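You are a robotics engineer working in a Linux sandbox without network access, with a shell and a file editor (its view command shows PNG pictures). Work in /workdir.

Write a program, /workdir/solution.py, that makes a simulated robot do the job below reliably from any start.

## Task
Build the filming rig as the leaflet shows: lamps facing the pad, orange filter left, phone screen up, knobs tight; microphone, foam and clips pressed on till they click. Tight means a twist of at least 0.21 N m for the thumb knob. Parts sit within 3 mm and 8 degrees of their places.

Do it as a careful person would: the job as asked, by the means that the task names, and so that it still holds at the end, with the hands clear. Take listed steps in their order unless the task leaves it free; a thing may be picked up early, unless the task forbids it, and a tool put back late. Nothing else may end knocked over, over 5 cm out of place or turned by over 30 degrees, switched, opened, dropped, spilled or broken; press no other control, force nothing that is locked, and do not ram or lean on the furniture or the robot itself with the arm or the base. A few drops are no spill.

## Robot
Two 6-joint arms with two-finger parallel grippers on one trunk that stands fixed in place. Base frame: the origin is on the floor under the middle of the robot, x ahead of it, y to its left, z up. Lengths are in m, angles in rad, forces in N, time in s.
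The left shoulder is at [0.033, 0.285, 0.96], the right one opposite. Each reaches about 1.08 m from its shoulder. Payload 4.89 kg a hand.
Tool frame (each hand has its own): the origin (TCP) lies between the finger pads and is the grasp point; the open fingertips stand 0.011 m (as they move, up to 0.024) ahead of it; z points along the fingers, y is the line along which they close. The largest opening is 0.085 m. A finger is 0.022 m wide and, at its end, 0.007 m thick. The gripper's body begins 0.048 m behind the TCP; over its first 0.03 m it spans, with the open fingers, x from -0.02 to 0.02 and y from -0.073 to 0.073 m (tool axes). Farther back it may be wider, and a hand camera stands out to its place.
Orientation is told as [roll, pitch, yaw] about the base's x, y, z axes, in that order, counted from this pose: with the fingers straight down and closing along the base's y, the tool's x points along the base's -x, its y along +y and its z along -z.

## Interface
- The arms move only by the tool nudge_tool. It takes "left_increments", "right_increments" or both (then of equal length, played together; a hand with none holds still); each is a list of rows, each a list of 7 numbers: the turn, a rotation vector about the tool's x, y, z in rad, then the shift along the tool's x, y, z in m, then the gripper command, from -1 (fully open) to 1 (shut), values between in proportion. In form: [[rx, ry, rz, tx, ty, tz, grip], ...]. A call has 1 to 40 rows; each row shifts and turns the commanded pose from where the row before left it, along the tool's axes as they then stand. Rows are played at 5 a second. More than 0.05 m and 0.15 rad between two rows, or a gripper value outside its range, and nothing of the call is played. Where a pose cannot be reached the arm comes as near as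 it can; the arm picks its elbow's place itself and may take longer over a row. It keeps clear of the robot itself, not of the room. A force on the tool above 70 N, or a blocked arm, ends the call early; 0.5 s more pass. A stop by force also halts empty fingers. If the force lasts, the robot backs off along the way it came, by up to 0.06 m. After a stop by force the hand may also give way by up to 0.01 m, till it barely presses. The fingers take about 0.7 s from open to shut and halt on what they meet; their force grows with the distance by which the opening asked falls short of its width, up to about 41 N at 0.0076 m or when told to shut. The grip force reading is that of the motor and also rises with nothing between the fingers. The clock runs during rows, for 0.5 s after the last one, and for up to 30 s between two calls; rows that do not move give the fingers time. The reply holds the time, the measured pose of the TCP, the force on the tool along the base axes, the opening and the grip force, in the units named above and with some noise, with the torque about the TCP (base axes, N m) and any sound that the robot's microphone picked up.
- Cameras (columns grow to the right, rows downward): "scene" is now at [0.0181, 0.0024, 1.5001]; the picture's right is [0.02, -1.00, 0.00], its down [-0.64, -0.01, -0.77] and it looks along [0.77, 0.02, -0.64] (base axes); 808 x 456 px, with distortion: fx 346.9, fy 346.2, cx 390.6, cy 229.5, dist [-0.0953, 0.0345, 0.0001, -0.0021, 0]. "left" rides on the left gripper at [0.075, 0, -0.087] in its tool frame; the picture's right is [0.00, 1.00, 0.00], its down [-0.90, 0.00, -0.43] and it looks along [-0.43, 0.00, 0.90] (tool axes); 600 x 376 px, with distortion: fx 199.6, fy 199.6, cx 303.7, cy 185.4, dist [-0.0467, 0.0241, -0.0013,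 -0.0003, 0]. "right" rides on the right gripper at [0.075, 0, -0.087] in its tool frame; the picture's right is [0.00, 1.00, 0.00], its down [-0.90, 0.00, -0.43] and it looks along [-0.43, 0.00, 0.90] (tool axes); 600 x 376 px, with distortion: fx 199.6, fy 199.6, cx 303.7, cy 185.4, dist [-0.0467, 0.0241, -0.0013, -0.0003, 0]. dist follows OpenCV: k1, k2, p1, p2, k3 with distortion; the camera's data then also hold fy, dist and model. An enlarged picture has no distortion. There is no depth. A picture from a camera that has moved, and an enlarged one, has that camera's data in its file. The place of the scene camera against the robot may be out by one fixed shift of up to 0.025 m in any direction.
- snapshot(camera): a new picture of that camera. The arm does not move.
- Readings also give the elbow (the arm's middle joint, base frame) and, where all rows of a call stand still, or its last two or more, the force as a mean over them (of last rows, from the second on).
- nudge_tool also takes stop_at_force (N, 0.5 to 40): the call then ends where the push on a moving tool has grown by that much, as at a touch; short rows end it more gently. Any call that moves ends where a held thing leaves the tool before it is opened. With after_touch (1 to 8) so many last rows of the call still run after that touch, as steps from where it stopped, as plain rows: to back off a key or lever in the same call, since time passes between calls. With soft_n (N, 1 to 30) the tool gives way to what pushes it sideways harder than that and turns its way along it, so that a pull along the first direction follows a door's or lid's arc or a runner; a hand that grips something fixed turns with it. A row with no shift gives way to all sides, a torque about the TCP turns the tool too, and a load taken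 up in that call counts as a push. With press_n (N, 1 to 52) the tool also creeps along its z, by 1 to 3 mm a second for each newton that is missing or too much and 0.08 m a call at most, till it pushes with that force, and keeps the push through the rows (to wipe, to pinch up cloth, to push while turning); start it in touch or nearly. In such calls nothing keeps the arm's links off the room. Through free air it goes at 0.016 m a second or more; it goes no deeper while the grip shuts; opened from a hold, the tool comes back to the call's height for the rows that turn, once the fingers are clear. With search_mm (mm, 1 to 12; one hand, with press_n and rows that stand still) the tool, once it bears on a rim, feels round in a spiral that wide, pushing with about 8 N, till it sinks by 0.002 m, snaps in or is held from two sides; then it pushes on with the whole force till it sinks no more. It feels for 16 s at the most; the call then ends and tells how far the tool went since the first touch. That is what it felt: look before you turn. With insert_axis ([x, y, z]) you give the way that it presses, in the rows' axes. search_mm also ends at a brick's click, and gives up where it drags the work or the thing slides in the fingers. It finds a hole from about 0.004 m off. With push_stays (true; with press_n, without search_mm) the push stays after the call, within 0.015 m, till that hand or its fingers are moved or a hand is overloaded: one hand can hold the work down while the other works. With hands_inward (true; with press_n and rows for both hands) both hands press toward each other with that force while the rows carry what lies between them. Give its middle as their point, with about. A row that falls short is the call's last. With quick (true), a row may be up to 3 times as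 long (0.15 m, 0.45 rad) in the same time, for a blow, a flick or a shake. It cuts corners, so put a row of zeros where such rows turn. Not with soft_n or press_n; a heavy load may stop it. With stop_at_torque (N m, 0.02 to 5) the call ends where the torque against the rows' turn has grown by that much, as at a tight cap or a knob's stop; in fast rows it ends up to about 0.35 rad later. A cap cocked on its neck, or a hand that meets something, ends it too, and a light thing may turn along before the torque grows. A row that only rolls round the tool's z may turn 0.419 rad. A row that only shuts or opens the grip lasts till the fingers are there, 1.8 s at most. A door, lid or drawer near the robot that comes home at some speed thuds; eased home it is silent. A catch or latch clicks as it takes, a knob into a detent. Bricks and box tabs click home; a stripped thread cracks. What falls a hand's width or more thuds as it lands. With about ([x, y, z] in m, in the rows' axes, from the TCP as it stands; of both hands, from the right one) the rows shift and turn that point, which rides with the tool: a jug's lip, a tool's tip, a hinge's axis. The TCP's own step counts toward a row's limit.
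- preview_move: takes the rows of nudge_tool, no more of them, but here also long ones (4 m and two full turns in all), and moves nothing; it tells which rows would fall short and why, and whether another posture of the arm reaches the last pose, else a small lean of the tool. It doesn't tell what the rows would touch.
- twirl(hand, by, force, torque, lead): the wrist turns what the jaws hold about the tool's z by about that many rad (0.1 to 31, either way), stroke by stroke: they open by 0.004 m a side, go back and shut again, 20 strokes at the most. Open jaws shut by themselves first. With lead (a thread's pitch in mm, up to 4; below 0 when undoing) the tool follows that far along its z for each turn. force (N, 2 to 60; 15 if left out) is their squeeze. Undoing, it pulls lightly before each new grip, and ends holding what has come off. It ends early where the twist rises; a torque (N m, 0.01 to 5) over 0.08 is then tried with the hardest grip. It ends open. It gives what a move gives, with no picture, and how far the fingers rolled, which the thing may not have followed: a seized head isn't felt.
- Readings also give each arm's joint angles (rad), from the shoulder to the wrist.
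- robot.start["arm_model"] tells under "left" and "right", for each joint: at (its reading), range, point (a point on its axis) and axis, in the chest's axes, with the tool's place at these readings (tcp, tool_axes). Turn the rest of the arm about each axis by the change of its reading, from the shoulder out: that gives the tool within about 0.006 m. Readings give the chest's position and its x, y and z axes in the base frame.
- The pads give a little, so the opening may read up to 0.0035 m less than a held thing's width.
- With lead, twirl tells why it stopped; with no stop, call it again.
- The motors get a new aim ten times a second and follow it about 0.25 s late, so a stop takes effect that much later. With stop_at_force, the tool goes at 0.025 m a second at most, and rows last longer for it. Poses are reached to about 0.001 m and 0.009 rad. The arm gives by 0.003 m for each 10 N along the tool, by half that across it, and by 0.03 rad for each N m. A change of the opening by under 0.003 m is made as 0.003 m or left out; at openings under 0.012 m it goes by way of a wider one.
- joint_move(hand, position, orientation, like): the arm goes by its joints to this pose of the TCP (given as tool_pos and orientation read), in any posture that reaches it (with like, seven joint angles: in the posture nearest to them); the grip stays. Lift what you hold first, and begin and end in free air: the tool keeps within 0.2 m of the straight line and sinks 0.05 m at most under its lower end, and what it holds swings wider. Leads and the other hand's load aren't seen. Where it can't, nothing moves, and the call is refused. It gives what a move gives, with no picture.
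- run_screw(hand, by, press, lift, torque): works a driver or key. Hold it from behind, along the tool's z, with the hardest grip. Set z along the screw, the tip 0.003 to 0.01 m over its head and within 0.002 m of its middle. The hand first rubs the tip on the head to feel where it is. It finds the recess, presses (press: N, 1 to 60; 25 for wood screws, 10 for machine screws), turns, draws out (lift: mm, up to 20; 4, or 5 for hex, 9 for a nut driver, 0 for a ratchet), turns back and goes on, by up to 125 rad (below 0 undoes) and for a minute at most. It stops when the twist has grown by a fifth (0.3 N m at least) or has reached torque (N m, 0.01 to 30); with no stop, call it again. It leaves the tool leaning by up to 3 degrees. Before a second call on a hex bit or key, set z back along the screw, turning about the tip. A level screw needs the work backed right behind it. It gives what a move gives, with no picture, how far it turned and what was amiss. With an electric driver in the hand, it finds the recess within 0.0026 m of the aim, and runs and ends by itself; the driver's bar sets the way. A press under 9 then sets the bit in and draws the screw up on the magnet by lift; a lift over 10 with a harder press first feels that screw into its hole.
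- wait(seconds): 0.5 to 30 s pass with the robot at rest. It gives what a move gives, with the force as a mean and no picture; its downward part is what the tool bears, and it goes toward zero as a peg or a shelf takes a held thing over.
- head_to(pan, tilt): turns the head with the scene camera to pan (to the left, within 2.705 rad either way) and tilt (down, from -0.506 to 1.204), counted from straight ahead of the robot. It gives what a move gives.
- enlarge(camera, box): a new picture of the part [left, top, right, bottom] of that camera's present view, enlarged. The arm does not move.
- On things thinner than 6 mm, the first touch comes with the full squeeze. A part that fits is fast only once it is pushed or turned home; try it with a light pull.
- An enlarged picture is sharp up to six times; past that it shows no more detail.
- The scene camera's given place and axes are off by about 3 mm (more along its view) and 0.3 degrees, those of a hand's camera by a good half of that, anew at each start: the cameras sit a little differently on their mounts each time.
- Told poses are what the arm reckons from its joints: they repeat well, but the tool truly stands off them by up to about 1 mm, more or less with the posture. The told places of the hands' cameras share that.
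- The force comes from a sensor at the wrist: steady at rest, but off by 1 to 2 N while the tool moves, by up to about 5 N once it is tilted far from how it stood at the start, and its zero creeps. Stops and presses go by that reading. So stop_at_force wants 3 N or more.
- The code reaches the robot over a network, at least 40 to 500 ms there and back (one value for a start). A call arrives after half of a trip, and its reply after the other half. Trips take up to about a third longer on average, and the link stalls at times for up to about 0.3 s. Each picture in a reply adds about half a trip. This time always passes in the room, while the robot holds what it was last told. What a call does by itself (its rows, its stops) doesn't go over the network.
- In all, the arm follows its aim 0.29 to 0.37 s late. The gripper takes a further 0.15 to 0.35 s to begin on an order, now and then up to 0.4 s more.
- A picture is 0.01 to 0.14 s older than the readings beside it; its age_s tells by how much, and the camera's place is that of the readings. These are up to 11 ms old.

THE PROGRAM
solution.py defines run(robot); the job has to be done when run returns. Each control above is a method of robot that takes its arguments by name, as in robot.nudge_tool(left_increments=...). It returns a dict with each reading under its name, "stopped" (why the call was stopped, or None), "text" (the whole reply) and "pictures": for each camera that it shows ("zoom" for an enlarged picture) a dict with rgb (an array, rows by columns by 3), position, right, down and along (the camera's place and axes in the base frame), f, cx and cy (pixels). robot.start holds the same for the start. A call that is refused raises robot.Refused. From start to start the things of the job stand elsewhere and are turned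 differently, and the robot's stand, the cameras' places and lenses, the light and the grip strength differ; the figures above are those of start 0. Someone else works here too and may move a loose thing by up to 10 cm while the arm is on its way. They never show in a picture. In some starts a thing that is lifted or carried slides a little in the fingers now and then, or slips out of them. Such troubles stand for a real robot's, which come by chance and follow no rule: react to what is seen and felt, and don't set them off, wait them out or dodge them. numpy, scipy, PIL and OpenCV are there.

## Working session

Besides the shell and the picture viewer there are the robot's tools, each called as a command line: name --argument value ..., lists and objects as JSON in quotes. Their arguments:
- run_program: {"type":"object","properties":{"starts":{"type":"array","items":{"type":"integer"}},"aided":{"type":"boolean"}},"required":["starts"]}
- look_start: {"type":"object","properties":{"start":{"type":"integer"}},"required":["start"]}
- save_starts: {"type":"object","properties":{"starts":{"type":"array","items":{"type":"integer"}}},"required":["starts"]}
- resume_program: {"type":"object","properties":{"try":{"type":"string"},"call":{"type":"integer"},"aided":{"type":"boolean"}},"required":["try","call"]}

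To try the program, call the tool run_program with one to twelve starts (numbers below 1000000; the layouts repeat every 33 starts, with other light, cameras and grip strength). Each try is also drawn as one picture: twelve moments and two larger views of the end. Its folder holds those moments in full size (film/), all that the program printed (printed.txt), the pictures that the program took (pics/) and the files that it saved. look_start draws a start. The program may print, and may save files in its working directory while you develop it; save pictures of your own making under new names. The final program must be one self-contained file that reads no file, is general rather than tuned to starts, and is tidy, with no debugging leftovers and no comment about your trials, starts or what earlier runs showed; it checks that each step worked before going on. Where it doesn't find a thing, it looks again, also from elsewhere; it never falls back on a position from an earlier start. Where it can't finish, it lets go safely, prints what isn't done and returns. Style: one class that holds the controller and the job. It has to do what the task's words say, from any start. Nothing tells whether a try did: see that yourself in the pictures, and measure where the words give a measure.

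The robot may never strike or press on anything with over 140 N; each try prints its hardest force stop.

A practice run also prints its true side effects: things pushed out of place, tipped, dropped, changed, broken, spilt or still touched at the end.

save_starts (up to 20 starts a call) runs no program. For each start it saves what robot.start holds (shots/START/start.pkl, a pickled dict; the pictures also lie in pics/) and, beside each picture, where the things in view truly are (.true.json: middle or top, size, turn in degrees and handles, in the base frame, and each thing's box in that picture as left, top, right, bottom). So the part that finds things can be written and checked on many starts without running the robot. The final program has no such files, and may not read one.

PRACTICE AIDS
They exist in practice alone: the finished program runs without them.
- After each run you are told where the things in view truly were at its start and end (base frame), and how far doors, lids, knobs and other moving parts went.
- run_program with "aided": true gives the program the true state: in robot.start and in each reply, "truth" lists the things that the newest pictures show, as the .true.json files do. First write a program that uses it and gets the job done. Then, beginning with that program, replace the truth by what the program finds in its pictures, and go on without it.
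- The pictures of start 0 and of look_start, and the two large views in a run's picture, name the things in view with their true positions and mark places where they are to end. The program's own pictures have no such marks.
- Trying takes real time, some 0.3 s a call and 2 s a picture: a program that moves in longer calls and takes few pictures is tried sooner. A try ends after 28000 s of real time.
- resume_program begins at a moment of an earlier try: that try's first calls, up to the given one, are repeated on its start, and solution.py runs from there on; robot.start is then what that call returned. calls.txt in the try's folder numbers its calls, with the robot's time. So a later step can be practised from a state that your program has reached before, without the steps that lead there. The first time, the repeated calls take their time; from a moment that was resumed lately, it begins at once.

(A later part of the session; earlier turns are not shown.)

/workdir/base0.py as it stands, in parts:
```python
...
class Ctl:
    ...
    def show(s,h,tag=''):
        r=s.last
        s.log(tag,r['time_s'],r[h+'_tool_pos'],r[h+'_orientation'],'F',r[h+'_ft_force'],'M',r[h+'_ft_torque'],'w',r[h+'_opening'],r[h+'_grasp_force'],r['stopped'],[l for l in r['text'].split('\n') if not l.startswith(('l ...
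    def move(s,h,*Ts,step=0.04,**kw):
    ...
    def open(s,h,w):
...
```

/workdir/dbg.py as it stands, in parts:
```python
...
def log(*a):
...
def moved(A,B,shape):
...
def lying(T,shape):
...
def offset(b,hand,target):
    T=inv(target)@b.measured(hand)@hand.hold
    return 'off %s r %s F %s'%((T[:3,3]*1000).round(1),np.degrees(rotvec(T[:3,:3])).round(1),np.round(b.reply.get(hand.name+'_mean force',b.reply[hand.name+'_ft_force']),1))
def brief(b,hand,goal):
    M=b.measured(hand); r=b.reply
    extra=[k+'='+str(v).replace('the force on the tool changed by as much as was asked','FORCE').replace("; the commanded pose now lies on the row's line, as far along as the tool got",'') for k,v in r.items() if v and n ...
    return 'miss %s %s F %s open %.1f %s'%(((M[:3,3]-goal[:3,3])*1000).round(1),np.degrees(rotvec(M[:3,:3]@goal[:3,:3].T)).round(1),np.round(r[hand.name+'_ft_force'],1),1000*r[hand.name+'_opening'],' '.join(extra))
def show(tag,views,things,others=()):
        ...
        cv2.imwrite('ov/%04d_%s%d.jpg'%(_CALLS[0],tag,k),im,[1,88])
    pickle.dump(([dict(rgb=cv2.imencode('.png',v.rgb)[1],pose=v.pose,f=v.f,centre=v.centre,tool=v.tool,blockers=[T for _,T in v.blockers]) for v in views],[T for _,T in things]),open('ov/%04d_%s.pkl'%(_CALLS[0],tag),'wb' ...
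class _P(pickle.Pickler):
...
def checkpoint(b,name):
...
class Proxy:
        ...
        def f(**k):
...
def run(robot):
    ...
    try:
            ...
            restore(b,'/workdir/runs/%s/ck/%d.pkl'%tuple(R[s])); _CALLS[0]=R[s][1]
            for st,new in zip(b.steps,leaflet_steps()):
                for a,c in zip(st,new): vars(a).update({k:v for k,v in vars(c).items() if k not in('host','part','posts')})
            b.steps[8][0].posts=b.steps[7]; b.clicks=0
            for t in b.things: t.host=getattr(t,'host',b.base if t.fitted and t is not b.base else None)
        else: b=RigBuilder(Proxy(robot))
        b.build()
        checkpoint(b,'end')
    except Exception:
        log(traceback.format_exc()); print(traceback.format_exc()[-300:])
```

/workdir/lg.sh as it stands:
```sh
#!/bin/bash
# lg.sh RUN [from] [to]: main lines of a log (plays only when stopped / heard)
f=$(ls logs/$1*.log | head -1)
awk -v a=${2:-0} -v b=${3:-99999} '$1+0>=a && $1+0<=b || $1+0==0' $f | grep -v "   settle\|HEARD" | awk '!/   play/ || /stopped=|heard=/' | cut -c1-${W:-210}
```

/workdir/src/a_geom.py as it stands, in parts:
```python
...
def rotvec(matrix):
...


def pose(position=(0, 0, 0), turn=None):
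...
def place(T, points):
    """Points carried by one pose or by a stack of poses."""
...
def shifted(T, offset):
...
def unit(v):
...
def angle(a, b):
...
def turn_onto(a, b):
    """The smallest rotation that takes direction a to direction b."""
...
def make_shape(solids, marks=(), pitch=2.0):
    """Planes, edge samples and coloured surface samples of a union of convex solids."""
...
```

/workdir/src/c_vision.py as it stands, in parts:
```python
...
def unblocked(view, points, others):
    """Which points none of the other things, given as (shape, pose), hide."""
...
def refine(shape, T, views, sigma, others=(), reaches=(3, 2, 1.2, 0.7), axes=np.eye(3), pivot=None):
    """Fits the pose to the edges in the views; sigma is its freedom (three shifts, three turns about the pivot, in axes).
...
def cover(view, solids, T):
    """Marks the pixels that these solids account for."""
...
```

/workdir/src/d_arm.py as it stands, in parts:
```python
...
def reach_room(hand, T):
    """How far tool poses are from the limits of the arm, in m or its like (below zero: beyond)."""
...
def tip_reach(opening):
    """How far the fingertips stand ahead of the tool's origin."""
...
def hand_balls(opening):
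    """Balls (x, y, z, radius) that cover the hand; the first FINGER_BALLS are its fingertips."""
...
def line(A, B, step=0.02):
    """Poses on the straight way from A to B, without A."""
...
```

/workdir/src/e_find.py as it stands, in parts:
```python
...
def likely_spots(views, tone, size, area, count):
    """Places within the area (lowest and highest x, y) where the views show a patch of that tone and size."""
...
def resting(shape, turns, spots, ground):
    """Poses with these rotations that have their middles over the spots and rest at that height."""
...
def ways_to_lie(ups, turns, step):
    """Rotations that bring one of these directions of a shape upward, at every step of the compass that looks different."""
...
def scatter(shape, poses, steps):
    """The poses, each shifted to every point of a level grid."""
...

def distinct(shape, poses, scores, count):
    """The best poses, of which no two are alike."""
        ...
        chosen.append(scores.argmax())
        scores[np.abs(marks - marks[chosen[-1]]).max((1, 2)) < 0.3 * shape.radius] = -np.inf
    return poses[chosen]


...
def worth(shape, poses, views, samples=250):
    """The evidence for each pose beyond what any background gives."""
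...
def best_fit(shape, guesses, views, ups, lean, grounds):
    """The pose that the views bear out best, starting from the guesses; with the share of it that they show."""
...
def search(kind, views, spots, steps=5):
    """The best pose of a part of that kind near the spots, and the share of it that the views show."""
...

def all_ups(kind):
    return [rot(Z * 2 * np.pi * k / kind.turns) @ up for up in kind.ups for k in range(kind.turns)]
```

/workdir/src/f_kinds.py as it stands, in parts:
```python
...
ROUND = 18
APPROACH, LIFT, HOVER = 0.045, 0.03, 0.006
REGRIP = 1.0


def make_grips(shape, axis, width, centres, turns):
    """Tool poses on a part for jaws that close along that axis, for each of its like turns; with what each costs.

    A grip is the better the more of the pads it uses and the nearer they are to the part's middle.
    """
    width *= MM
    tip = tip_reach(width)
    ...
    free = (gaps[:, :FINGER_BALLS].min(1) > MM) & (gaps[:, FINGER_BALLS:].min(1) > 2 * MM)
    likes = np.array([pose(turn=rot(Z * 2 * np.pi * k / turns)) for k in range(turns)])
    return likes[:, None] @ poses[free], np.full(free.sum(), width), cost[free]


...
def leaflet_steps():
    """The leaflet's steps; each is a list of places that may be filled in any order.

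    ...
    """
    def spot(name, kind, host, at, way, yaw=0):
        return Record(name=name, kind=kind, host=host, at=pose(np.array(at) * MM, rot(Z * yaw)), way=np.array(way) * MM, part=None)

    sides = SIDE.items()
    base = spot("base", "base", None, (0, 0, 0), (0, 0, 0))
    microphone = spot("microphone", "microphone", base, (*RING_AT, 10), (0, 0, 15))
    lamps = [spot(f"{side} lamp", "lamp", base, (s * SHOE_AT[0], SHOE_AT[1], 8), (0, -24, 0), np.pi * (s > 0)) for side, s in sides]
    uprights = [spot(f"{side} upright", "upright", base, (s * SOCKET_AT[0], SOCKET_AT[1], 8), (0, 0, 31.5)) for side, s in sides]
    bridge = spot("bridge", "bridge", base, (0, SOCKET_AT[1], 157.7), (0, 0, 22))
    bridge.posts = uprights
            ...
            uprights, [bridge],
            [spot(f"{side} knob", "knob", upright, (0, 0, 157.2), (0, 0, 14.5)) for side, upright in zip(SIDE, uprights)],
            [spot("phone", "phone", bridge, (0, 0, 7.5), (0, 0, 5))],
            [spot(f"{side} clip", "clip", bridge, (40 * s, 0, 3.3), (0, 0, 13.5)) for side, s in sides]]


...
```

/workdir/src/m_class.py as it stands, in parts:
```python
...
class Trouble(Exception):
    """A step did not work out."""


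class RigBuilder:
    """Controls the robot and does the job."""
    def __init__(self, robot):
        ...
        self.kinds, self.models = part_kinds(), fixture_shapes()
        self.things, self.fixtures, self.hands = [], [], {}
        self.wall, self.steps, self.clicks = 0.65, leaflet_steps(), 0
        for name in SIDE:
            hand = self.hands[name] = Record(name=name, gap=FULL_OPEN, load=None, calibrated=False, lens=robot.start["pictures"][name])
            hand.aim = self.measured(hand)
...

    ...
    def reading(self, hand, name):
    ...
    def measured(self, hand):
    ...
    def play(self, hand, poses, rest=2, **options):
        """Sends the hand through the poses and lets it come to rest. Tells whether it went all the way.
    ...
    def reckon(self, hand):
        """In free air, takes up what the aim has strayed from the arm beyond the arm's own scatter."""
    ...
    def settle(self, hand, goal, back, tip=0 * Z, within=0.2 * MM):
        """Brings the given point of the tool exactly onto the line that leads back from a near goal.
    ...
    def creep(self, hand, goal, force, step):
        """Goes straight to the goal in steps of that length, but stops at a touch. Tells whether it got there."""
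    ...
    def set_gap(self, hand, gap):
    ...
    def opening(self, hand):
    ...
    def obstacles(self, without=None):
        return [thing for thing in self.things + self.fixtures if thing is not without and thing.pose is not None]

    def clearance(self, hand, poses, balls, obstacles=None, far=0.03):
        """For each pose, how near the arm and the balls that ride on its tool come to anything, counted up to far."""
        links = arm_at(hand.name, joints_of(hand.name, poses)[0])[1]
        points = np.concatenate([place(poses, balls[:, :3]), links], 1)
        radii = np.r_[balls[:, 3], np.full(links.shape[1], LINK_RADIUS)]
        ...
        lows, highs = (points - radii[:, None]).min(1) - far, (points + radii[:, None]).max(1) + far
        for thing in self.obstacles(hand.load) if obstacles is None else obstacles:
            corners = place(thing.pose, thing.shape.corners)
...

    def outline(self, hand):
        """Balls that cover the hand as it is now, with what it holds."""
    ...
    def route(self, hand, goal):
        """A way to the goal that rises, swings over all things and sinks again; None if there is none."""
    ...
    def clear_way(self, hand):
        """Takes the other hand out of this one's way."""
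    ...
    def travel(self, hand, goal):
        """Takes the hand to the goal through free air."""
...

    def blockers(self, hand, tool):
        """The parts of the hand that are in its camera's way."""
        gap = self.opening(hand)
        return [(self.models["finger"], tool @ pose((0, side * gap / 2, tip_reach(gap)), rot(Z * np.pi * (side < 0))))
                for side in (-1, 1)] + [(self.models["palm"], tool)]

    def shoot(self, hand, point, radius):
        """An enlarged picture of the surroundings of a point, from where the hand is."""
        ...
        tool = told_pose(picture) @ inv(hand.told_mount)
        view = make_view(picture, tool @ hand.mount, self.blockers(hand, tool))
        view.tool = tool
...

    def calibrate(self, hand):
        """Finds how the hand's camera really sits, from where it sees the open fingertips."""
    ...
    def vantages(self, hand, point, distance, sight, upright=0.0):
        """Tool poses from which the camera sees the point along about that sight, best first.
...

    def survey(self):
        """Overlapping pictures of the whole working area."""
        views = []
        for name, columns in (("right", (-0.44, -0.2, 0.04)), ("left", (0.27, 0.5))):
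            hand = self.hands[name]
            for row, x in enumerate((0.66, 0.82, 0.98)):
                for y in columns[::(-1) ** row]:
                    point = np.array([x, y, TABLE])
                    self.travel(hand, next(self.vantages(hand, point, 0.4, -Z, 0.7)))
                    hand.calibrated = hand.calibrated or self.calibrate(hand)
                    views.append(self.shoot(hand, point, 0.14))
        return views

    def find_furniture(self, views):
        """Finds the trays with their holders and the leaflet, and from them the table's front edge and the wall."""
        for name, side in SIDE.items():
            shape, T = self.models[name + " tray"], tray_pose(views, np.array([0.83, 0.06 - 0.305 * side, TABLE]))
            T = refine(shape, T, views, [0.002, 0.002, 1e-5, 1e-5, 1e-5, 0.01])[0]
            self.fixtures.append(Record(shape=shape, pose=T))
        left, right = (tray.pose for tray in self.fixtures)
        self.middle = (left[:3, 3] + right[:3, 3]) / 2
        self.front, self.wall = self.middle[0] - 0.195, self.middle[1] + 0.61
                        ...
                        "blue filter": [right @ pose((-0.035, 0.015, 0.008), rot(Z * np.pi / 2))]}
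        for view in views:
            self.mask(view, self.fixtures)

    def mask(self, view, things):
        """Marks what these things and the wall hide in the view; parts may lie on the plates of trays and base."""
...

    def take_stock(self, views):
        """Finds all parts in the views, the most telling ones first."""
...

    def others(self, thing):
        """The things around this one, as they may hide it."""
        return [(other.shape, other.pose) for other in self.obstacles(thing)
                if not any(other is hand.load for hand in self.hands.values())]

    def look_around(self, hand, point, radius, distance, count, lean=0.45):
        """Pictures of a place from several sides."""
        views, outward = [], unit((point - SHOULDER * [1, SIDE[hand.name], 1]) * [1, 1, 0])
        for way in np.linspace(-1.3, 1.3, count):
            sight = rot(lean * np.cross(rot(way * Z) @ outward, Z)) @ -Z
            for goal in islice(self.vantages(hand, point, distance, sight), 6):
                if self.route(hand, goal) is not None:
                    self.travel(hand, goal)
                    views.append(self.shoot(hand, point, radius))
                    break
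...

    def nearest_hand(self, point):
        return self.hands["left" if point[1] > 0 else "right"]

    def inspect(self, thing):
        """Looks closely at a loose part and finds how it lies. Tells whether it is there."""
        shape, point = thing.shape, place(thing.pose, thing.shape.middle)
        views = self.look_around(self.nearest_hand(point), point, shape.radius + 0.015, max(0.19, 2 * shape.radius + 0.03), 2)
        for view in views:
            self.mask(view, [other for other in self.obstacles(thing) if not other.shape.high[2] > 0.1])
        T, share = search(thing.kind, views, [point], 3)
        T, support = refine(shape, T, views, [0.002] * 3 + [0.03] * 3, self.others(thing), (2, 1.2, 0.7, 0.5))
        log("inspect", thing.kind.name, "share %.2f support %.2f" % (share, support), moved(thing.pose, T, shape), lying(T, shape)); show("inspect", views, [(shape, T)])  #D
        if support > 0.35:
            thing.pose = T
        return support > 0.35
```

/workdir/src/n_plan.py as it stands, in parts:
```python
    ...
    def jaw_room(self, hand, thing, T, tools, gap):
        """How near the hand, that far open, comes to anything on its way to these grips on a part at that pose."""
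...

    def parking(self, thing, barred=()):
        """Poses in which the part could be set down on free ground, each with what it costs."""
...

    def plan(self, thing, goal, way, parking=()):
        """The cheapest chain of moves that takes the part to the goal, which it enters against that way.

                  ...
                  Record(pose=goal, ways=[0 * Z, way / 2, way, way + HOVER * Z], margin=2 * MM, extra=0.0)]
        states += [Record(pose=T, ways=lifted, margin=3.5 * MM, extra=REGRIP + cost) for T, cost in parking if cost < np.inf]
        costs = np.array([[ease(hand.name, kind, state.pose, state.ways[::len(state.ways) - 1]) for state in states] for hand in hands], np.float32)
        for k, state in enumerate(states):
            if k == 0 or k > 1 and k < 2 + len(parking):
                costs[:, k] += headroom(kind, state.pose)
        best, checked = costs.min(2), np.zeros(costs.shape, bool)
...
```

```bash
cd /workdir
cp -r src src_bak_017; cat > src/o_act.py <<'E'

    # ------------------------------------------------------------ taking and giving

    def widest_gap(self, hand, thing, tool, width, margins):
        """The widest opening that the surroundings allow for this grip."""
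        gaps = np.minimum(width + 2 * MM * np.array(margins), FULL_OPEN)
        rooms = np.array([self.jaw_room(hand, thing, thing.pose, tool[None], gap)[0] for gap in gaps])
        return gaps[np.argmax(rooms >= min(rooms.max(), 2.5 * MM))]

    def pick(self, thing, move):
        """Takes the part by the planned grip and lifts it."""
        hand, shape = move.hand, thing.shape
        tool = thing.pose @ move.grip
        self.clear_way(hand)
        self.set_gap(hand, self.widest_gap(hand, thing, tool, move.width, (10, 7, 5, 3.5)))
        self.travel(hand, tool @ pose(-APPROACH * Z))
        view = self.shoot(hand, place(thing.pose, shape.middle), shape.radius + 0.005)
        T, support = refine(shape, thing.pose, [view], [0.002, 0.002, 0.0005, 0.01, 0.01, 0.02], self.others(thing))
        log("pick", thing.kind.name, hand.name, "gap %.1f" % (1000 * hand.gap), "support %.2f" % support, moved(thing.pose, T, shape)); show("pick", [view], [(shape, T)])  #D
        if support < 0.65 * thing.support:
            raise Trouble("it is not where it was")
        thing.pose, tool = T, T @ move.grip
        self.settle(hand, tool @ pose(-APPROACH * Z), -tool[:3, 2], within=0.45 * MM)
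        hand.engaged = -tool[:3, 2]
        if not self.creep(hand, tool, 7, 0.004):
            raise Trouble("the fingers met something on their way")
        self.set_gap(hand, move.width - 0.005 if thing.kind.name == "foam" else 0)
        if not -0.007 < self.opening(hand) - move.width < 0.002 or self.opening(hand) < 0.002:
            raise Trouble("the fingers did not close on it")
        hand.load, hand.hold, hand.width, hand.engaged = thing, inv(move.grip), self.opening(hand), Z
        if not self.creep(hand, shifted(hand.aim, LIFT * Z), 20, 0.005):
            raise Trouble("it is stuck")
        hand.engaged = None
        self.measure_hold(hand)

    def holds(self, hand):
        return self.opening(hand) > hand.width - 2 * MM and hand.load.kind.name != "foam" or self.sees_foam(hand)

    def measure_hold(self, hand):
        """Finds how the part sits in the hand, which is in free air. It may have slid and turned between the pads."""
        shape = hand.load.shape
        if hand.load.kind.name == "foam":
            across = hand.hold[1, :3]
            shape = make_shape([(shape.corners + np.outer(shape.corners @ across, across) * (self.opening(hand) / 0.03 - 1), "red")])
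        view = self.shoot(hand, place(hand.aim @ hand.hold, shape.middle), shape.radius + 0.012, past_load=False)
        pads = view.tool @ pose((tip_reach(hand.width) - 0.006) * Z)
        fits = [refine(shape, T, [view], [0.0015, 0.0005, 0.0015, 0.012, 0.04, 0.012], (), (2.5, 1.5, 1, 0.6, 0.4),
                       view.tool[:3, :3], place(inv(T), pads[:3, 3]))
                for T in [view.tool @ hand.hold, *slides(shape, view.tool @ hand.hold, pads, view)]]
        T, support = fits[np.argmax([fit[1] + 0.06 * (k == 0) for k, fit in enumerate(fits)])]
        log("hold", np.array([f[1] for f in fits]), moved(hand.hold, inv(view.tool) @ T, shape), "open %.1f" % (1000 * self.opening(hand))); show("hold", [view], [(shape, T)])  #D
        if self.opening(hand) < max(hand.gap + 0.5 * MM, 1.5 * MM) and support < 0.6:
            hand.load.pose, hand.load = None, None
            raise Trouble("it slipped out of the fingers")
        hand.hold, hand.width = inv(view.tool) @ T, self.opening(hand)

    def release(self, hand):
        """Lets go of the part where it is and draws the hand back."""
        thing, hand.load = hand.load, None
        thing.pose, hand.engaged = self.measured(hand) @ hand.hold, -hand.aim[:3, 2]
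        self.set_gap(hand, self.widest_gap(hand, thing, hand.aim, self.opening(hand) + MM, (7, 5, 3.5, 2)))
        self.draw_back(hand)

    def draw_back(self, hand):
        """Takes the hand back into free air the way it came."""
        if hand.engaged is not None:
            self.play(hand, line(hand.aim, shifted(hand.aim, APPROACH * hand.engaged), 0.012))
            hand.engaged = None
            self.reckon(hand)

    def suits(self, hand, targets, ways):
        """Which of these poses of the held part the hand can reach, with room for itself, when shifted by each of the ways."""
        good = np.ones(len(targets), bool)
        for way in ways:
            tools = shifted(targets, way) @ inv(hand.hold)
            good &= (reach_room(hand.name, tools) > 0) & (tools[:, 2, 2] < -0.2)
            good[good] = self.clearance(hand, tools[good], hand_balls(hand.width), far=5 * MM) > 0
        return good

    def put_down(self, hand, target=None):
        """Sets the held part down in that pose or, if the hand can't, in the best other one."""
        thing = hand.load
        if target is None or not self.suits(hand, target[None], [0.5 * MM * Z, 0.015 * Z])[0]:
            options = self.parking(thing, thing.kind.stands) + [(T, cost + 3) for T, cost in self.parking(thing, thing.kind.ups)]
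            targets = np.concatenate([T @ like_turns(thing.kind.turns) for T, _ in options])
            costs = np.repeat([cost for _, cost in options], thing.kind.turns) + (targets @ inv(hand.hold))[:, 2, 2]
            order = np.argsort(costs)
            batches = (batch[self.suits(hand, batch, [0.5 * MM * Z, 0.015 * Z])] for batch in np.array_split(targets[order], len(order) // 100 + 1))
            target = next((batch[0] for batch in batches if len(batch)), None)
        if target is None:
            T = hand.aim @ hand.hold
            target = resting(thing.shape, T[None, :3, :3], place(options[0][0], thing.shape.middle), MAT)[0]
        self.travel(hand, shifted(target, 0.015 * Z) @ inv(hand.hold))
        self.measure_hold(hand)
        tool = target @ inv(hand.hold)
        self.travel(hand, shifted(tool, 0.012 * Z))
        self.creep(hand, shifted(tool, -3 * MM * Z), 4, MM)
        log("PUT", offset(self, hand, target))  #D
        self.release(hand)

    # ------------------------------------------------------------ fitting

    def relocate(self, thing, T):
        """Notes a new pose of a part, which what is built on it shares."""
        for other in self.things:
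            if other.host is thing:
                self.relocate(other, T @ inv(thing.pose) @ other.pose)
        thing.pose = T

    def peek(self, hand, tool, host, point):
        """Measures the host around that point, looking past the held part from two sides with the tool turned as given."""
        edge = place(host.pose, host.shape.edge)
        edge = edge[np.argsort(np.linalg.norm(edge - point, axis=1))[:150:3]]
        around = (point - place(tool @ hand.hold, hand.load.shape.middle)) * [1, 1, 0]
        offsets = np.array(list(product(*[np.arange(-3, 4) * 0.018] * 2, (0.012, 0.03, 0.055))))
        poses = shifted(np.tile(tool, (len(offsets), 1, 1)), around + offsets)
        poses = poses[reach_room(hand.name, poses) > 0.002]
        poses = poses[self.clearance(hand, poses, self.outline(hand)) > 7 * MM]
        others, scores = self.others(host), np.zeros(len(poses))
        for k, T in enumerate(poses):
            view = Record(pose=T @ hand.mount, blockers=self.blockers(hand, T))
            seen = place(inv(view.pose), edge)
            shown = unblocked(view, edge, others) & (np.abs(seen[:, :2]) < seen[:, 2:] * [1.0, 0.72]).all(1)
            scores[k] = shown.mean() - 3 * np.linalg.norm(seen.mean(0)) - 2 * np.linalg.norm(T[:3, 3] - tool[:3, 3] - around)
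        views = []
        while len(views) < 2 and np.isfinite(scores).any():
            T = poses[scores.argmax()]
            scores[np.linalg.norm((poses - T)[:, :2, 3], axis=1) < 0.05] = -np.inf
            self.travel(hand, T)
            views.append(self.shoot(hand, point, 0.05))
        if not views:
            views = self.look_around(hand, point, 0.07, 0.22, 2, 0.3)
        T, support = refine(host.shape, host.pose, views, [0.002, 0.002, 0.001, 0.006, 0.006, 0.01], others,
                            (3, 2, 1.2, 0.7, 0.5), pivot=place(inv(host.pose), point))
        log("host", host.kind.name, len(views), "support %.2f" % support, "d", 1000 * (place(T @ inv(host.pose), point) - point), "r", np.degrees(rotvec(T[:3, :3] @ host.pose[:3, :3].T)), "lean", np.degrees(T[:2, 2])); show("host", views, [(host.shape, T)], others)  #D
        if support < 0.4:
            raise Trouble("the rig is not where it was")
        self.relocate(host, T)

    def seat(self, spot):
        """Where the part of that place is to end, and the way from there to where it is free."""
        host = spot.host.part.pose
        T = host @ spot.at
        if spot.posts:
            left, right = (place(post.part.pose, 0.1505 * Z) for post in spot.posts)
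            T = pose((left + right) / 2, turn_onto(T[:3, 0], (right - left) * [1, 1, 0]) @ T[:3, :3])
        return T, host[:3, :3] @ spot.way

    def best_like(self, hand, spot, like):
        """Of the part's like turns in its seat, the one nearest to the given one that suits the way it is held."""
        (seat, way), likes = self.seat(spot), like_turns(hand.load.kind.turns)
        likes = likes[self.suits(hand, seat @ likes, [unit(way) * 1.5 * MM, way, way + HOVER * Z])]
        if not len(likes):
            self.put_down(hand)
            raise Trouble("it has to be gripped anew", look=False)
        return likes[np.abs(likes - like).sum((1, 2)).argmin()]

    def insert(self, hand, spot, like):
        """Guides the held part into its seat. Where it is stopped short, it looks again and then feels around."""
        thing, host = hand.load, spot.host.part
        rings = [radius * MM * rot(np.radians(bearing) * Z) @ X for radius in (0.8, 1.6) for bearing in (0, 180, 60, 240, 120, 300)]
        for number, aside in enumerate([0 * Z, 0 * Z] + rings):
            like = self.best_like(hand, spot, like)
            seat, way = self.seat(spot)
            if number in (0, 1, 8):
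                marks = [(post.part, place(post.part.pose, 0.16 * Z)) for post in spot.posts]
                for mark, point in marks or [(host, seat[:3, 3] + way[2] * Z)]:
                    self.peek(hand, shifted(seat @ like, way + HOVER * Z) @ inv(hand.hold), mark, point)
                seat, way = self.seat(spot)
            target = shifted(seat @ like, host.pose[:3, :3] @ aside)
            for _ in range(4):
                hold = hand.hold
                self.travel(hand, shifted(target, way + HOVER * Z) @ inv(hold))
                self.measure_hold(hand)
                if np.abs(place(hold, thing.shape.corners) - place(hand.hold, thing.shape.corners)).max() < 3 * MM:
                    break
                self.best_like(hand, spot, like)
            tool, out = target @ inv(hand.hold), unit(way)
            self.settle(hand, shifted(tool, way + HOVER * Z), Z, hand.hold[:3, 3])
            if spot.kind == "lamp":
                self.creep(hand, shifted(hand.aim, -(HOVER + 3 * MM) * Z), 4, MM)
                tool[2, 3] = hand.aim[2, 3] - 0.4 * MM
                self.play(hand, [shifted(tool, way)], 3)
            for force in (6, 14):
                self.creep(hand, shifted(tool, -0.008 * out), force + 2 * (spot.kind == "lamp"), 1.3 * MM)
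                short = ((self.measured(hand) @ hand.hold)[:3, 3] - target[:3, 3]) @ out
                log("IN", number, force, "short %.1f" % (1000 * short), offset(self, hand, target))  #D
                if short < spot.slack:
                    return like
                if short > np.linalg.norm(way) - 2.5 * MM:
                    break
            self.play(hand, line(hand.aim, shifted(hand.aim, way - (short - MM) * out), 0.004), 0)
            self.play(hand, line(hand.aim, shifted(tool, way + HOVER * Z), 0.004))
        self.put_down(hand)
        raise Trouble("it does not go in")

    def push(self, hand, force):
        """Presses straight down with that force, and eases off again."""
        self.creep(hand, shifted(hand.aim, -force * 0.7 * MM * Z), force, MM)
        log("PUSHED", force, self.reading(hand, "ft_force"))  #D
        self.play(hand, line(hand.aim, self.measured(hand), 0.003))

    def press_home(self, hand, thing, force):
        """Presses on the top of a part that stands in its seat, with the shut fingers."""
        top = place(thing.pose, thing.shape.high * Z)
        tools = np.array([pose(top, rot(yaw * Z) @ rot(tilt * Y) @ DOWN) @ pose(-tip_reach(0) * Z - 0.008 * np.sign(tilt) * X)
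                          for tilt in np.radians([0, 15, -15, 30, -30, 45, -45]) for yaw in np.radians(np.arange(0, 360, 30))])
        tools = tools[reach_room(hand.name, shifted(tools, 0.015 * Z)) > 0.002]
        tools = tools[self.clearance(hand, tools, hand_balls(0), self.obstacles(thing)) > MM]
        if not len(tools):
            raise Trouble("the fingers can't get at it")
        self.set_gap(hand, 0)
        self.travel(hand, shifted(tools[0], 0.015 * Z))
        self.creep(hand, shifted(tools[0], -0.005 * Z), 5, 1.3 * MM)
        self.push(hand, force)
        self.play(hand, line(hand.aim, shifted(tools[0], 0.03 * Z), 0.01))

    def stroke(self, hand, knob):
        """The longest turn that the hand can give the knob with little tilt, as tool poses around its rim's middle."""
        rim, best = pose(place(knob.pose, KNOB_RIM)), []
        for tilt in np.radians([0, 10, -10, 20, -20, 30, -30, 40, -40, 50, -50]):
            grip = pose(turn=rot(tilt * Y) @ DOWN) @ pose((6 * MM - tip_reach(0.032)) * Z)
            poses = np.array([pose(turn=rot(-yaw * Z)) @ grip for yaw in np.arange(0, 4 * np.pi, STROKE_STEP)])
            free = np.min([reach_room(hand.name, rim @ poses @ pose(-back * Z)) for back in (0, APPROACH)], 0) > 0.004
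            free &= self.clearance(hand, rim @ poses, hand_balls(KNOB_GAP), self.obstacles(knob)) > MM
            ends = np.flatnonzero(np.r_[True, ~free, True])
            longest = np.diff(ends).argmax()
            arc = poses[ends[longest]:ends[longest + 1] - 1]
            if len(arc) > len(best) and len(best) < 14:
                best = arc[max(0, len(arc) // 2 - 15):][:31]
        return best

    def twist(self, hand, knob):
        """The torque on the tool about the knob's axis."""
        lever = self.measured(hand)[:3, 3] - knob.pose[:3, 3]
        return (self.reading(hand, "ft_torque") + np.cross(lever, self.reading(hand, "ft_force")))[2]

    def tighten(self, knob):
        """Runs a knob that sits on its stud down stroke by stroke, and turns it on in small steps till it is tight."""
        hand, arc = max(((hand, self.stroke(hand, knob)) for hand in self.hands.values()),
                        key=lambda pair: len(pair[1]) and min(len(pair[1]), 14) - 5 * pair[1][0][2, 2] + 0.01 * len(pair[1]))
        if len(arc) < 5:
            raise Trouble("the hand has no room to turn it")
        log("stroke", hand.name, len(arc), np.degrees(angle(arc[0][:3, 2], -Z)))  #D
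        self.clear_way(hand)
        self.set_gap(hand, KNOB_GAP)
        self.travel(hand, pose(place(knob.pose, KNOB_RIM)) @ arc[0] @ pose(-APPROACH * Z))
        turned, seen, snug = 0.0, -np.inf, False
        while turned < 3 * THREAD:
            if turned > seen + 6:
                view, seen = self.shoot(hand, place(knob.pose, knob.shape.middle), 0.025), turned
                T, support = refine(knob.shape, knob.pose, [view], [0.001, 0.001, 0.002, 0.005, 0.005, 1e-4], self.others(knob), (3, 2, 1.2, 0.7, 0.5))
                log("knob", "turned %.1f support %.2f" % (turned, support), moved(knob.pose, T, knob.shape), 1000 * T[:3, 3]); show("knob", [view], [(knob.shape, T)])  #D
                if support < 0.5:
                    raise Trouble("it is not on its stud")
                knob.pose = T
            poses, done = pose(place(knob.pose, KNOB_RIM)) @ arc, 0
            hand.engaged = -poses[0][:3, 2]
            self.settle(hand, poses[0], hand.engaged, within=0.6 * MM)
            idle = self.twist(hand, knob)
            self.set_gap(hand, 0)
            if not snug:
                snug = not self.play(hand, poses[1:], stop_at_torque=0.12)
                done = np.abs(poses - hand.aim).max((1, 2)).argmin()
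            twists = [0.0]
            while snug and done < len(arc) - 1 and min(twists[-2:]) < TIGHT and twists[-1] < 1.3 * TIGHT and len(twists) < 40:
                step = np.clip(TIGHT - twists[-1], 0.02, 0.08)
                axis = pose(knob.pose[:3, 3])
                self.play(hand, [axis @ pose(turn=rot(-step * Z)) @ inv(axis) @ hand.aim], 3)
                twists.append(self.twist(hand, knob) - idle)
                done += step / STROKE_STEP
                snug = len(twists) < 6 or max(twists) > 0.09
            log("  stroke", "done %.1f" % done, snug, np.array(twists), "open %.1f" % (1000 * self.opening(hand)))  #D
            hand.engaged = -hand.aim[:3, 2]
            self.set_gap(hand, KNOB_GAP)
            if twists[-1] >= TIGHT:
                return self.draw_back(hand)
            turned += done * STROKE_STEP
            knob.pose = shifted(knob.pose, -done * STROKE_STEP * LEAD * Z * (not snug))
            self.play(hand, poses[int(done):0:-1], 0)
        raise Trouble("it does not get tight")

    def in_seat(self, thing, spot, views):
        """Whether the views show the part in its seat."""
        T, support = refine(thing.shape, thing.pose, views, [0.001, 0.001, 0.002, 0.02, 0.02, 0.02], self.others(thing), (3, 2, 1.2, 0.7, 0.5))
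        seat = self.seat(spot)[0]
        shift = place(T, thing.shape.middle * Z) - place(seat, thing.shape.middle * Z)
        turn = np.linalg.norm(rotvec((inv(seat @ like_turns(thing.kind.turns)) @ T)[:, :3, :3]), axis=1).min()
        turn = angle(T[:3, 2], seat[:3, 2]) if thing.kind.turns == ROUND else turn
        log("RESULT", spot.name, len(views), "%.2f" % support, 1000 * shift, "%.1f deg" % np.degrees(turn)); show("result", views, [(thing.shape, T)], self.others(thing))  #D
        thing.pose = T
        return support > 0.4 and np.linalg.norm(shift) < 2.5 * MM and turn < np.radians(5)

    def fit(self, hand, spot, like):
        """Puts the held part into its place, makes it fast and checks that it sits there."""
        thing, host, clicks = hand.load, spot.host.part, self.clicks
        self.insert(hand, spot, like)
        if spot.kind in CLICKING and self.clicks == clicks:
            self.set_gap(hand, 0)
            self.push(hand, 24)
        slid = spot.kind in CLICKING and self.clicks > clicks
        self.release(hand)
        if slid:
            thing.pose[:3, 3] = self.seat(spot)[0][:3, 3]
        point = place(thing.pose, thing.shape.middle)
        for force in (28, 34, 40):
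            if spot.kind in CLICKING and self.clicks == clicks:
                self.press_home(hand, thing, force)
                thing.pose[:3, 3] = self.seat(spot)[0][:3, 3]
        if not self.in_seat(thing, spot, [self.shoot(hand, point, thing.shape.radius + 0.02)]):
            views = self.look_around(hand, point, thing.shape.radius + 0.03, max(0.19, 2 * thing.shape.radius), 3)
            self.relocate(host, refine(host.shape, host.pose, views, [0.002, 0.002, 0.001, 0.006, 0.006, 0.01], self.others(host))[0])
            if not self.in_seat(thing, spot, views):
                raise Trouble("it does not sit in its place", look=False)
        thing.host, spot.part = host, thing
        spot.fast = spot.kind != "knob" and (spot.kind not in CLICKING or self.clicks > clicks)

    # ------------------------------------------------------------ the job

    def holder(self, thing):
        return next((hand for hand in self.hands.values() if hand.load is thing), None)

    def choose(self, spots, turn):
        """The next of these places to fill, with the part for it; the turn steps through the other choices."""
        things = [thing for thing in self.loose() if thing.kind.name in [spot.kind for spot in spots]]
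        costs = {}
        for (i, thing), (j, spot) in product(enumerate(things), enumerate(spots)):
            if thing.kind.name == spot.kind and self.holder(thing):
                return thing, spot
            if thing.kind.name == spot.kind and thing.pose is not None:
                seat, way = self.seat(spot)
                costs[i, j] = min(self.plan(thing, seat, way)[0], 3) + np.linalg.norm(seat[:3, 3] - thing.pose[:3, 3])
        if not costs:
            raise Trouble("its part can't be found")
        order = sorted(costs, key=lambda pair: 1.01 * costs[pair] + costs.get((1 - pair[0], 1 - pair[1]), 0))
        i, j = order[turn % len(order)]
        return things[i], spots[j]

    def bring(self, thing, spot):
        """Takes a part to its place, by way of regrips where it needs them."""
        if self.holder(thing):
            self.measure_hold(self.holder(thing))
            return self.fit(self.holder(thing), spot, np.eye(4))
        for _ in range(4):
            self.inspect(thing)
            seat, way = self.seat(spot)
            cost, move = self.plan(thing, seat, way)
            if cost > 2:
                cost, move = self.plan(thing, seat, way, self.parking(thing, thing.kind.stands))
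            if move is None:
                raise Trouble("no grip serves", look=False)
            log("PLAN", spot.name, "%.2f" % cost, move.hand.name, move.count, "tilt", np.degrees([angle((T @ move.grip)[:3, 2], -Z) for T in (thing.pose, move.target)]), "w", 1000 * move.width)  #D
            self.pick(thing, move)
            if move.last:
                return self.fit(move.hand, spot, inv(seat) @ move.target)
            self.put_down(move.hand, move.target)
        raise Trouble("it can't be stood up")

    def free_hands(self):
        """After a mishap, takes the hands back into free air and notes what they have lost."""
        for hand in self.hands.values():
            if hand.load and self.opening(hand) < 1.5 * MM:
                hand.load.pose, hand.load = None, None
            if hand.engaged is not None and not hand.load and hand.gap < self.opening(hand) + 2 * MM:
                self.set_gap(hand, self.opening(hand) + 0.008)
            self.draw_back(hand)

    def work_on(self, step):
        """Does one step of the leaflet. Tells whether it is done."""
        mishaps, look = 0, False
        while mishaps < 8 and not all(spot.fast for spot in step):
            if checkpoint(self, step[0].kind): raise SystemExit  #D
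            try:
                if look or self.base is None:
                    self.take_stock()
                look, empty = False, [spot for spot in step if spot.part is None]
                unfinished = [spot for spot in step if spot.part and not spot.fast]
                if unfinished:
                    self.make_fast(unfinished[0])
                elif empty:
                    self.bring(*self.choose(empty, mishaps // 2))
            except Trouble as trouble:
                log("TROUBLE", step[0].kind, trouble)  #D
                mishaps, look, self.reason = mishaps + 1, trouble.look, str(trouble)
                self.free_hands()
        return mishaps < 8

    def make_fast(self, spot):
        if spot.kind != "knob":
            raise Trouble("it gives no click", look=False)
        self.tighten(spot.part)
        spot.fast = True

    def build(self):
        """Works through the leaflet as far as it gets, takes the hands away and tells what is left undone."""
        all(self.work_on(step) for step in self.steps)
        for hand in self.hands.values():
            if hand.load:
                self.put_down(hand)
            self.clear_way(hand)
        undone = [spot.name for step in self.steps for spot in step if not spot.fast]
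        print(f"Not done, as {self.reason}: {', '.join(undone)}." if undone else "The rig is built.")


def run(robot):
    RigBuilder(robot).build()
E
python - <<'E'
s=open('src/o_act.py').read()
a=s.index("    def holds(self, hand):"); b=s.index("    def measure_hold(")
s=s[:a]+s[b:]
open('src/o_act.py','w').write(s)

s=open('src/f_kinds.py').read()
s=s.replace('''REGRIP = 1.0
''','''REGRIP = 1.0
CLICKING = ("microphone", "foam", "clip")
KNOB_RIM, KNOB_GAP, STROKE_STEP = 12.5 * MM * Z, 0.044, np.radians(7.5)
THREAD, LEAD, TIGHT = 39.0, 0.19 * MM, 0.31


def like_turns(turns):
    return np.array([pose(turn=rot(Z * 2 * np.pi * k / turns)) for k in range(turns)])
''')
s=s.replace('''    likes = np.array([pose(turn=rot(Z * 2 * np.pi * k / turns)) for k in range(turns)])
    return likes[:, None] @''','''    return like_turns(turns)[:, None] @''')
s=s.replace('''    def spot(name, kind, host, at, way, yaw=0):
        return Record(name=name, kind=kind, host=host, at=pose(np.array(at) * MM, rot(Z * yaw)), way=np.array(way) * MM, part=None)
''','''    def spot(name, kind, host, at, way, yaw=0):
        return Record(name=name, kind=kind, host=host, at=pose(np.array(at) * MM, rot(Z * yaw)), way=np.array(way) * MM,
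                      slack=4 * MM if kind in CLICKING else 2 * MM, posts=[], part=None, fast=False)
''')
s=s.replace("SHOE_AT[1], 8), (0, -24, 0)","SHOE_AT[1], 8.4), (0, -24, 0)").replace("157.7), (0, 0, 22)","158.5), (0, 0, 21.5)")
s=s.replace("(0, 0, 157.2), (0, 0, 14.5)","(0, 0, 165.2), (0, 0, 7)").replace("(0, 0, 7.5), (0, 0, 5)","(0, 0, 6), (0, 0, 6.3)")
s=s.replace("(40 * s, 0, 3.3), (0, 0, 13.5)","(40 * s, 0, 3), (0, 0, 12.5)")
open('src/f_kinds.py','w').write(s)

s=open('src/e_find.py').read()
s=s.replace('''def all_ups(kind):''','''def slides(shape, T, pads, view):
    """The likeliest poses of a held part that may have slid and turned between the pads from that pose."""
    random, best = np.random.default_rng(2), T[None]
    for scales, tries, count in (([0.25, 1], 1200, 12), ([0.25], 80, 6), ([0.08], 80, 2)):
        moves = random.normal(size=(tries * len(best), 3)) * [0.01, 0.01, 0.5] * random.choice(scales, (tries * len(best), 3))
        motions = np.tile(np.eye(4), (len(moves), 1, 1))
        motions[:, :3, :3], motions[:, [0, 2], 3] = rot(moves[:, 2:] * Y), moves[:, :2]
        trial = np.concatenate([best, pads @ motions @ inv(pads) @ np.repeat(best, tries, 0)])
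        best = distinct(shape, trial, worth(shape, trial, [view], 120), count, 3 * MM)
    return best


def all_ups(kind):''')
s=s.replace('''def distinct(shape, poses, scores, count):''','''def distinct(shape, poses, scores, count, apart=None):''').replace(".max((1, 2)) < 0.3 * shape.radius]",".max((1, 2)) < (apart or 0.3 * shape.radius)]")
open('src/e_find.py','w').write(s)

s=open('src/n_plan.py').read()
a=s.index("    def parking("); b=s.index("    def plan(")
s=s[:a]+'''    def parking(self, thing, ups):
        """Poses with one of these sides up in which the part could be set down on free ground, each with what it costs."""
        grid = np.array(list(product(np.arange(self.front + 0.05, self.middle[0] + 0.14, 0.01),
                                     self.middle[1] + np.arange(-0.52, 0.53, 0.01), [TABLE])))
        size, level = min(thing.shape.radius, 0.06), np.ones(len(grid), bool)
        for tray in self.fixtures[:2]:
            inside = (tray.shape.high - np.abs(place(inv(tray.pose), grid)))[:, :2].min(1)
            grid[inside > 0, 2], level = MAT, level & (np.abs(inside) > 0.8 * size + 0.005)
        points = np.vstack([place(other.pose, np.vstack([other.shape.edge, other.shape.skin])) for other in self.obstacles(thing)])
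        crowd = cKDTree(points[points[:, 2] > MAT + 0.5 * MM, :2])
        room = crowd.query(grid[:, :2])[0] - size
        level &= (np.abs(place(inv(self.base.pose), grid)) > self.base.shape.high + size + 0.01)[:, :2].any(1)
        costs = (10 * np.clip(0.055 - room, 0, 1) + 0.5 * np.linalg.norm(grid - thing.pose[:3, 3], axis=1)
                 + 0.7 * (grid[:, 0] - self.front))
        costs[~level | (room < 0.012)] = np.inf
        turns, found = ways_to_lie(ups, thing.kind.turns, 30), []
        while len(turns) and costs.min() < np.inf and len(found) < 7 * len(turns):
            spot = grid[costs.argmin()]
            found += [(T, costs.min()) for T in resting(thing.shape, turns, spot, spot[2])
                      if crowd.query(place(T, thing.shape.edge)[:, :2])[0].min() > 6 * MM]
            costs[np.linalg.norm((grid - spot) * [0.7, 1, 0], axis=1) < 0.1] = np.inf
        return found

'''+s[b:]
s=s.replace(" for T, cost in parking if cost < np.inf]"," for T, cost in parking]")
s=s.replace('''        for k, state in enumerate(states):
            if k == 0 or k > 1 and k < 2 + len(parking):
                costs''','''        for k, state in enumerate(states):
            if k != 1:
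                costs''')
open('src/n_plan.py','w').write(s)

s=open('src/m_class.py').read()
s=s.replace('''    """A step did not work out."""
''','''    """Something did not work out; look tells whether things may lie otherwise than thought."""

    def __init__(self, reason, look=True):
        super().__init__(reason)
        self.look = look
''')
s=s.replace("        self.wall, self.steps, self.clicks = 0.65, leaflet_steps(), 0\n","        self.wall, self.steps, self.base = 0.65, leaflet_steps(), None\n        self.clicks, self.surveys, self.reason = 0, 0, \"\"\n")
s=s.replace('''        self.things, self.fixtures, self.hands = [], [], {}
''','''        self.things = [Record(kind=kind, shape=kind.shape, pose=None, support=0.0, host=None)
                       for kind in self.kinds.values() for _ in range(kind.count)]
        self.fixtures, self.hands = [], {}
''')
s=s.replace("load=None, calibrated=False,","load=None, engaged=None, calibrated=False,")
s=s.replace('''        return [thing for thing in self.things + self.fixtures if thing is not without and thing.pose is not None]
''','''        return [thing for thing in self.things + self.fixtures
                if thing is not without and thing.pose is not None and not self.holder(thing)]

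    def loose(self):
        return [thing for thing in self.things[1:] if thing.host is None]
''').replace("self.obstacles(hand.load) if obstacles is None","self.obstacles() if obstacles is None")
s=s.replace('''    def blockers(self, hand, tool):
        """The parts of the hand that are in its camera's way."""
        gap = self.opening(hand)
        return [(self.models["finger"], tool @ pose((0, side * gap / 2, tip_reach(gap)), rot(Z * np.pi * (side < 0))))
                for side in (-1, 1)] + [(self.models["palm"], tool)]

    def shoot(self, hand, point, radius):''','''    def blockers(self, hand, tool, past_load=True):
        """What is in the way of the hand's camera: fingers, palm and the held part."""
        gap = self.opening(hand)
        found = [(self.models["finger"], tool @ pose((0, side * gap / 2, tip_reach(gap)), rot(Z * np.pi * (side < 0))))
                 for side in (-1, 1)] + [(self.models["palm"], tool)]
        return found + [(hand.load.shape, tool @ hand.hold)] if past_load and hand.load else found

    def shoot(self, hand, point, radius, past_load=True):''').replace("self.blockers(hand, tool))","self.blockers(hand, tool, past_load))")
a=s.index("    def survey(self):"); b=s.index("    def find_furniture(")
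s=s[:a]+'''    def survey(self):
        """Overlapping pictures of the whole working area, each time from other places."""
        views, sight = [], -Z + 0.25 * min(self.surveys, 1) * rot(2.4 * self.surveys * Z) @ X
        self.surveys += 1
        for name, columns in (("right", (-0.44, -0.2, 0.04)), ("left", (0.27, 0.5))):
            hand = self.hands[name]
            for row, x in enumerate((0.66, 0.82, 0.98)):
                for y in columns[::(-1) ** row]:
                    views += self.look(hand, np.array([x, y, TABLE]), 0.14, 0.4, sight, 0.7)
        return views

    def look(self, hand, point, radius, distance, sight, upright=0.0):
        """A list with a picture of that place, if the hand can get a view of it."""
        for goal in islice(self.vantages(hand, point, distance, sight, upright), 6):
            if self.route(hand, goal) is not None:
                self.travel(hand, goal)
                hand.calibrated = hand.calibrated or self.calibrate(hand)
                return [self.shoot(hand, point, radius)]
        return []

'''+s[b:]
s=s.replace('''        for view in views:
            self.mask(view, self.fixtures)

''','''
''')
a=s.index("    def take_stock("); b=s.index("    def others(")
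s=s[:a]+'''    def take_stock(self):
        """Looks the whole table over and finds the base and all loose parts, the most telling ones first."""
        views = self.survey()
        if not self.fixtures:
            self.find_furniture(views)
        area, base = self.middle[:2] + [[-0.24, -0.62], [0.28, 0.6]], self.things[0]
        built = [thing for thing in self.things if thing.host]
        for view in views:
            self.mask(view, self.fixtures)
        for thing in [base] + [thing for thing in self.loose() if not self.holder(thing)]:
            kind, T, share = thing.kind, None, 0.0
            if kind.name == "lamp" and self.surveys == 1:
                for view in views:
                    cover(view, base.shape.solids, base.pose)
            if kind.name in self.holders:
                T, share = best_fit(kind.shape, scatter(kind.shape, np.array(self.holders[kind.name]), 3), views, [Z], 0.01, [MAT])
            spots = [spot for tone in kind.tones for spot in likely_spots(views, tone, 0.8 * kind.shape.radius, area, 4)]
            if share < 0.15 and spots:
                T, share = search(kind, views, spots)
            log("stock", kind.name, "%.2f" % share, "" if T is None else lying(T, kind.shape), "" if T is None or thing.pose is None else moved(thing.pose, T, kind.shape))  #D
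            if thing is base:
                if T is None:
                    raise Trouble("the base can't be found")
                self.place_base(T)
            else:
                thing.pose = T if share > 0.05 else None
            for view in views:
                self.mask(view, [thing] * (thing.pose is not None) + built * (thing is base))
        show("survey", views, [(t.shape, t.pose) for t in self.obstacles() if hasattr(t, "kind")])  #D

    def place_base(self, T):
        """Takes a close look at the base, which was seen at that pose or turned about."""
        base, spot = self.things[0], self.steps[0][0]
        known, point = base.pose, place(T, base.shape.middle)
        self.relocate(base, T if known is None or np.abs(known - T).max() > 0.02 else known)
        views = self.look_around(self.nearest_hand(point), point, 0.13, 0.26, 2, 0.3)
        T, support = refine(base.shape, base.pose, views, [0.004, 0.004, 0.0005, 1e-3, 1e-3, 0.02], self.others(base), (4, 3, 2, 1.2, 0.7))
        log("base", support, moved(base.pose, T, base.shape))  #D
        if support < 0.4:
            raise Trouble("the base can't be found")
        self.relocate(base, T)
        self.base, spot.part, spot.fast = base, base, True

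'''+s[b:]
a=s.index("    def others("); b=s.index("    def nearest_hand(")
s=s[:a]+'''    def others(self, thing):
        """The things around this one, as they may hide it."""
        return [(other.shape, other.pose) for other in self.obstacles(thing)]

    def look_around(self, hand, point, radius, distance, count, lean=0.45):
        """Pictures of a place from several sides."""
        outward = unit((point - SHOULDER * [1, SIDE[hand.name], 1]) * [1, 1, 0])
        views = [view for way in np.linspace(-1.3, 1.3, count)
                 for view in self.look(hand, point, radius, distance, rot(lean * np.cross(rot(way * Z) @ outward, Z)) @ -Z)]
        if not views:
            raise Trouble("the cameras can't get a view of it")
        return views

'''+s[b:]
a=s.index("    def inspect(")
s=s[:a]+'''    def inspect(self, thing):
        """Looks closely at a loose part and finds how it lies."""
        shape, point = thing.shape, place(thing.pose, thing.shape.middle)
        views = self.look_around(self.nearest_hand(point), point, shape.radius + 0.015, max(0.19, 2 * shape.radius + 0.03), 2)
        for view in views:
            self.mask(view, [other for other in self.obstacles(thing) if not other.shape.high[2] > 0.1])
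        fits = [refine(shape, T, views, [0.002] * 3 + [0.03] * 3, self.others(thing), (2, 1.2, 0.7, 0.5))
                for T in (search(thing.kind, views, [point], 3)[0], thing.pose)]
        T, thing.support = fits[worth(shape, np.array([fit[0] for fit in fits]), views).argmax()]
        log("inspect", thing.kind.name, "support %.2f of" % thing.support, np.array([f[1] for f in fits]), moved(thing.pose, T, shape), lying(T, shape)); show("inspect", views, [(shape, T)])  #D
        if thing.support < 0.5:
            raise Trouble("it is not where it was")
        thing.pose = T
'''
open('src/m_class.py','w').write(s)

s=open('dbg.py').read()
a=s.index("            for st,new in zip"); b=s.index("        else: b=RigBuilder")
s=s[:a]+"            for st,new in zip(b.steps,leaflet_steps()):\n                for a,c in zip(st,new): vars(a).update({k:v for k,v in vars(c).items() if k not in('host','part','posts','fast')})\n"+s[b:]
s=s.replace("    except Exception:\n","    except SystemExit: pass\n    except Exception:\n")
s=s.replace("    pickle.dump(([dict(rgb","    if tag!='knob': pickle.dump(([dict(rgb")
open('dbg.py','w').write(s)
E
rm -f stopat resume.json; python -c "import load"; df -h /workdir | tail -1; du -sh runs/017_start15; free -g | head -2
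```

```text
/dev/vda        252G  2.6G   79G   4% /
110M	runs/017_start15
               total        used        free      shared  buff/cache   available
Mem:               3           0           3           0           0           3
```

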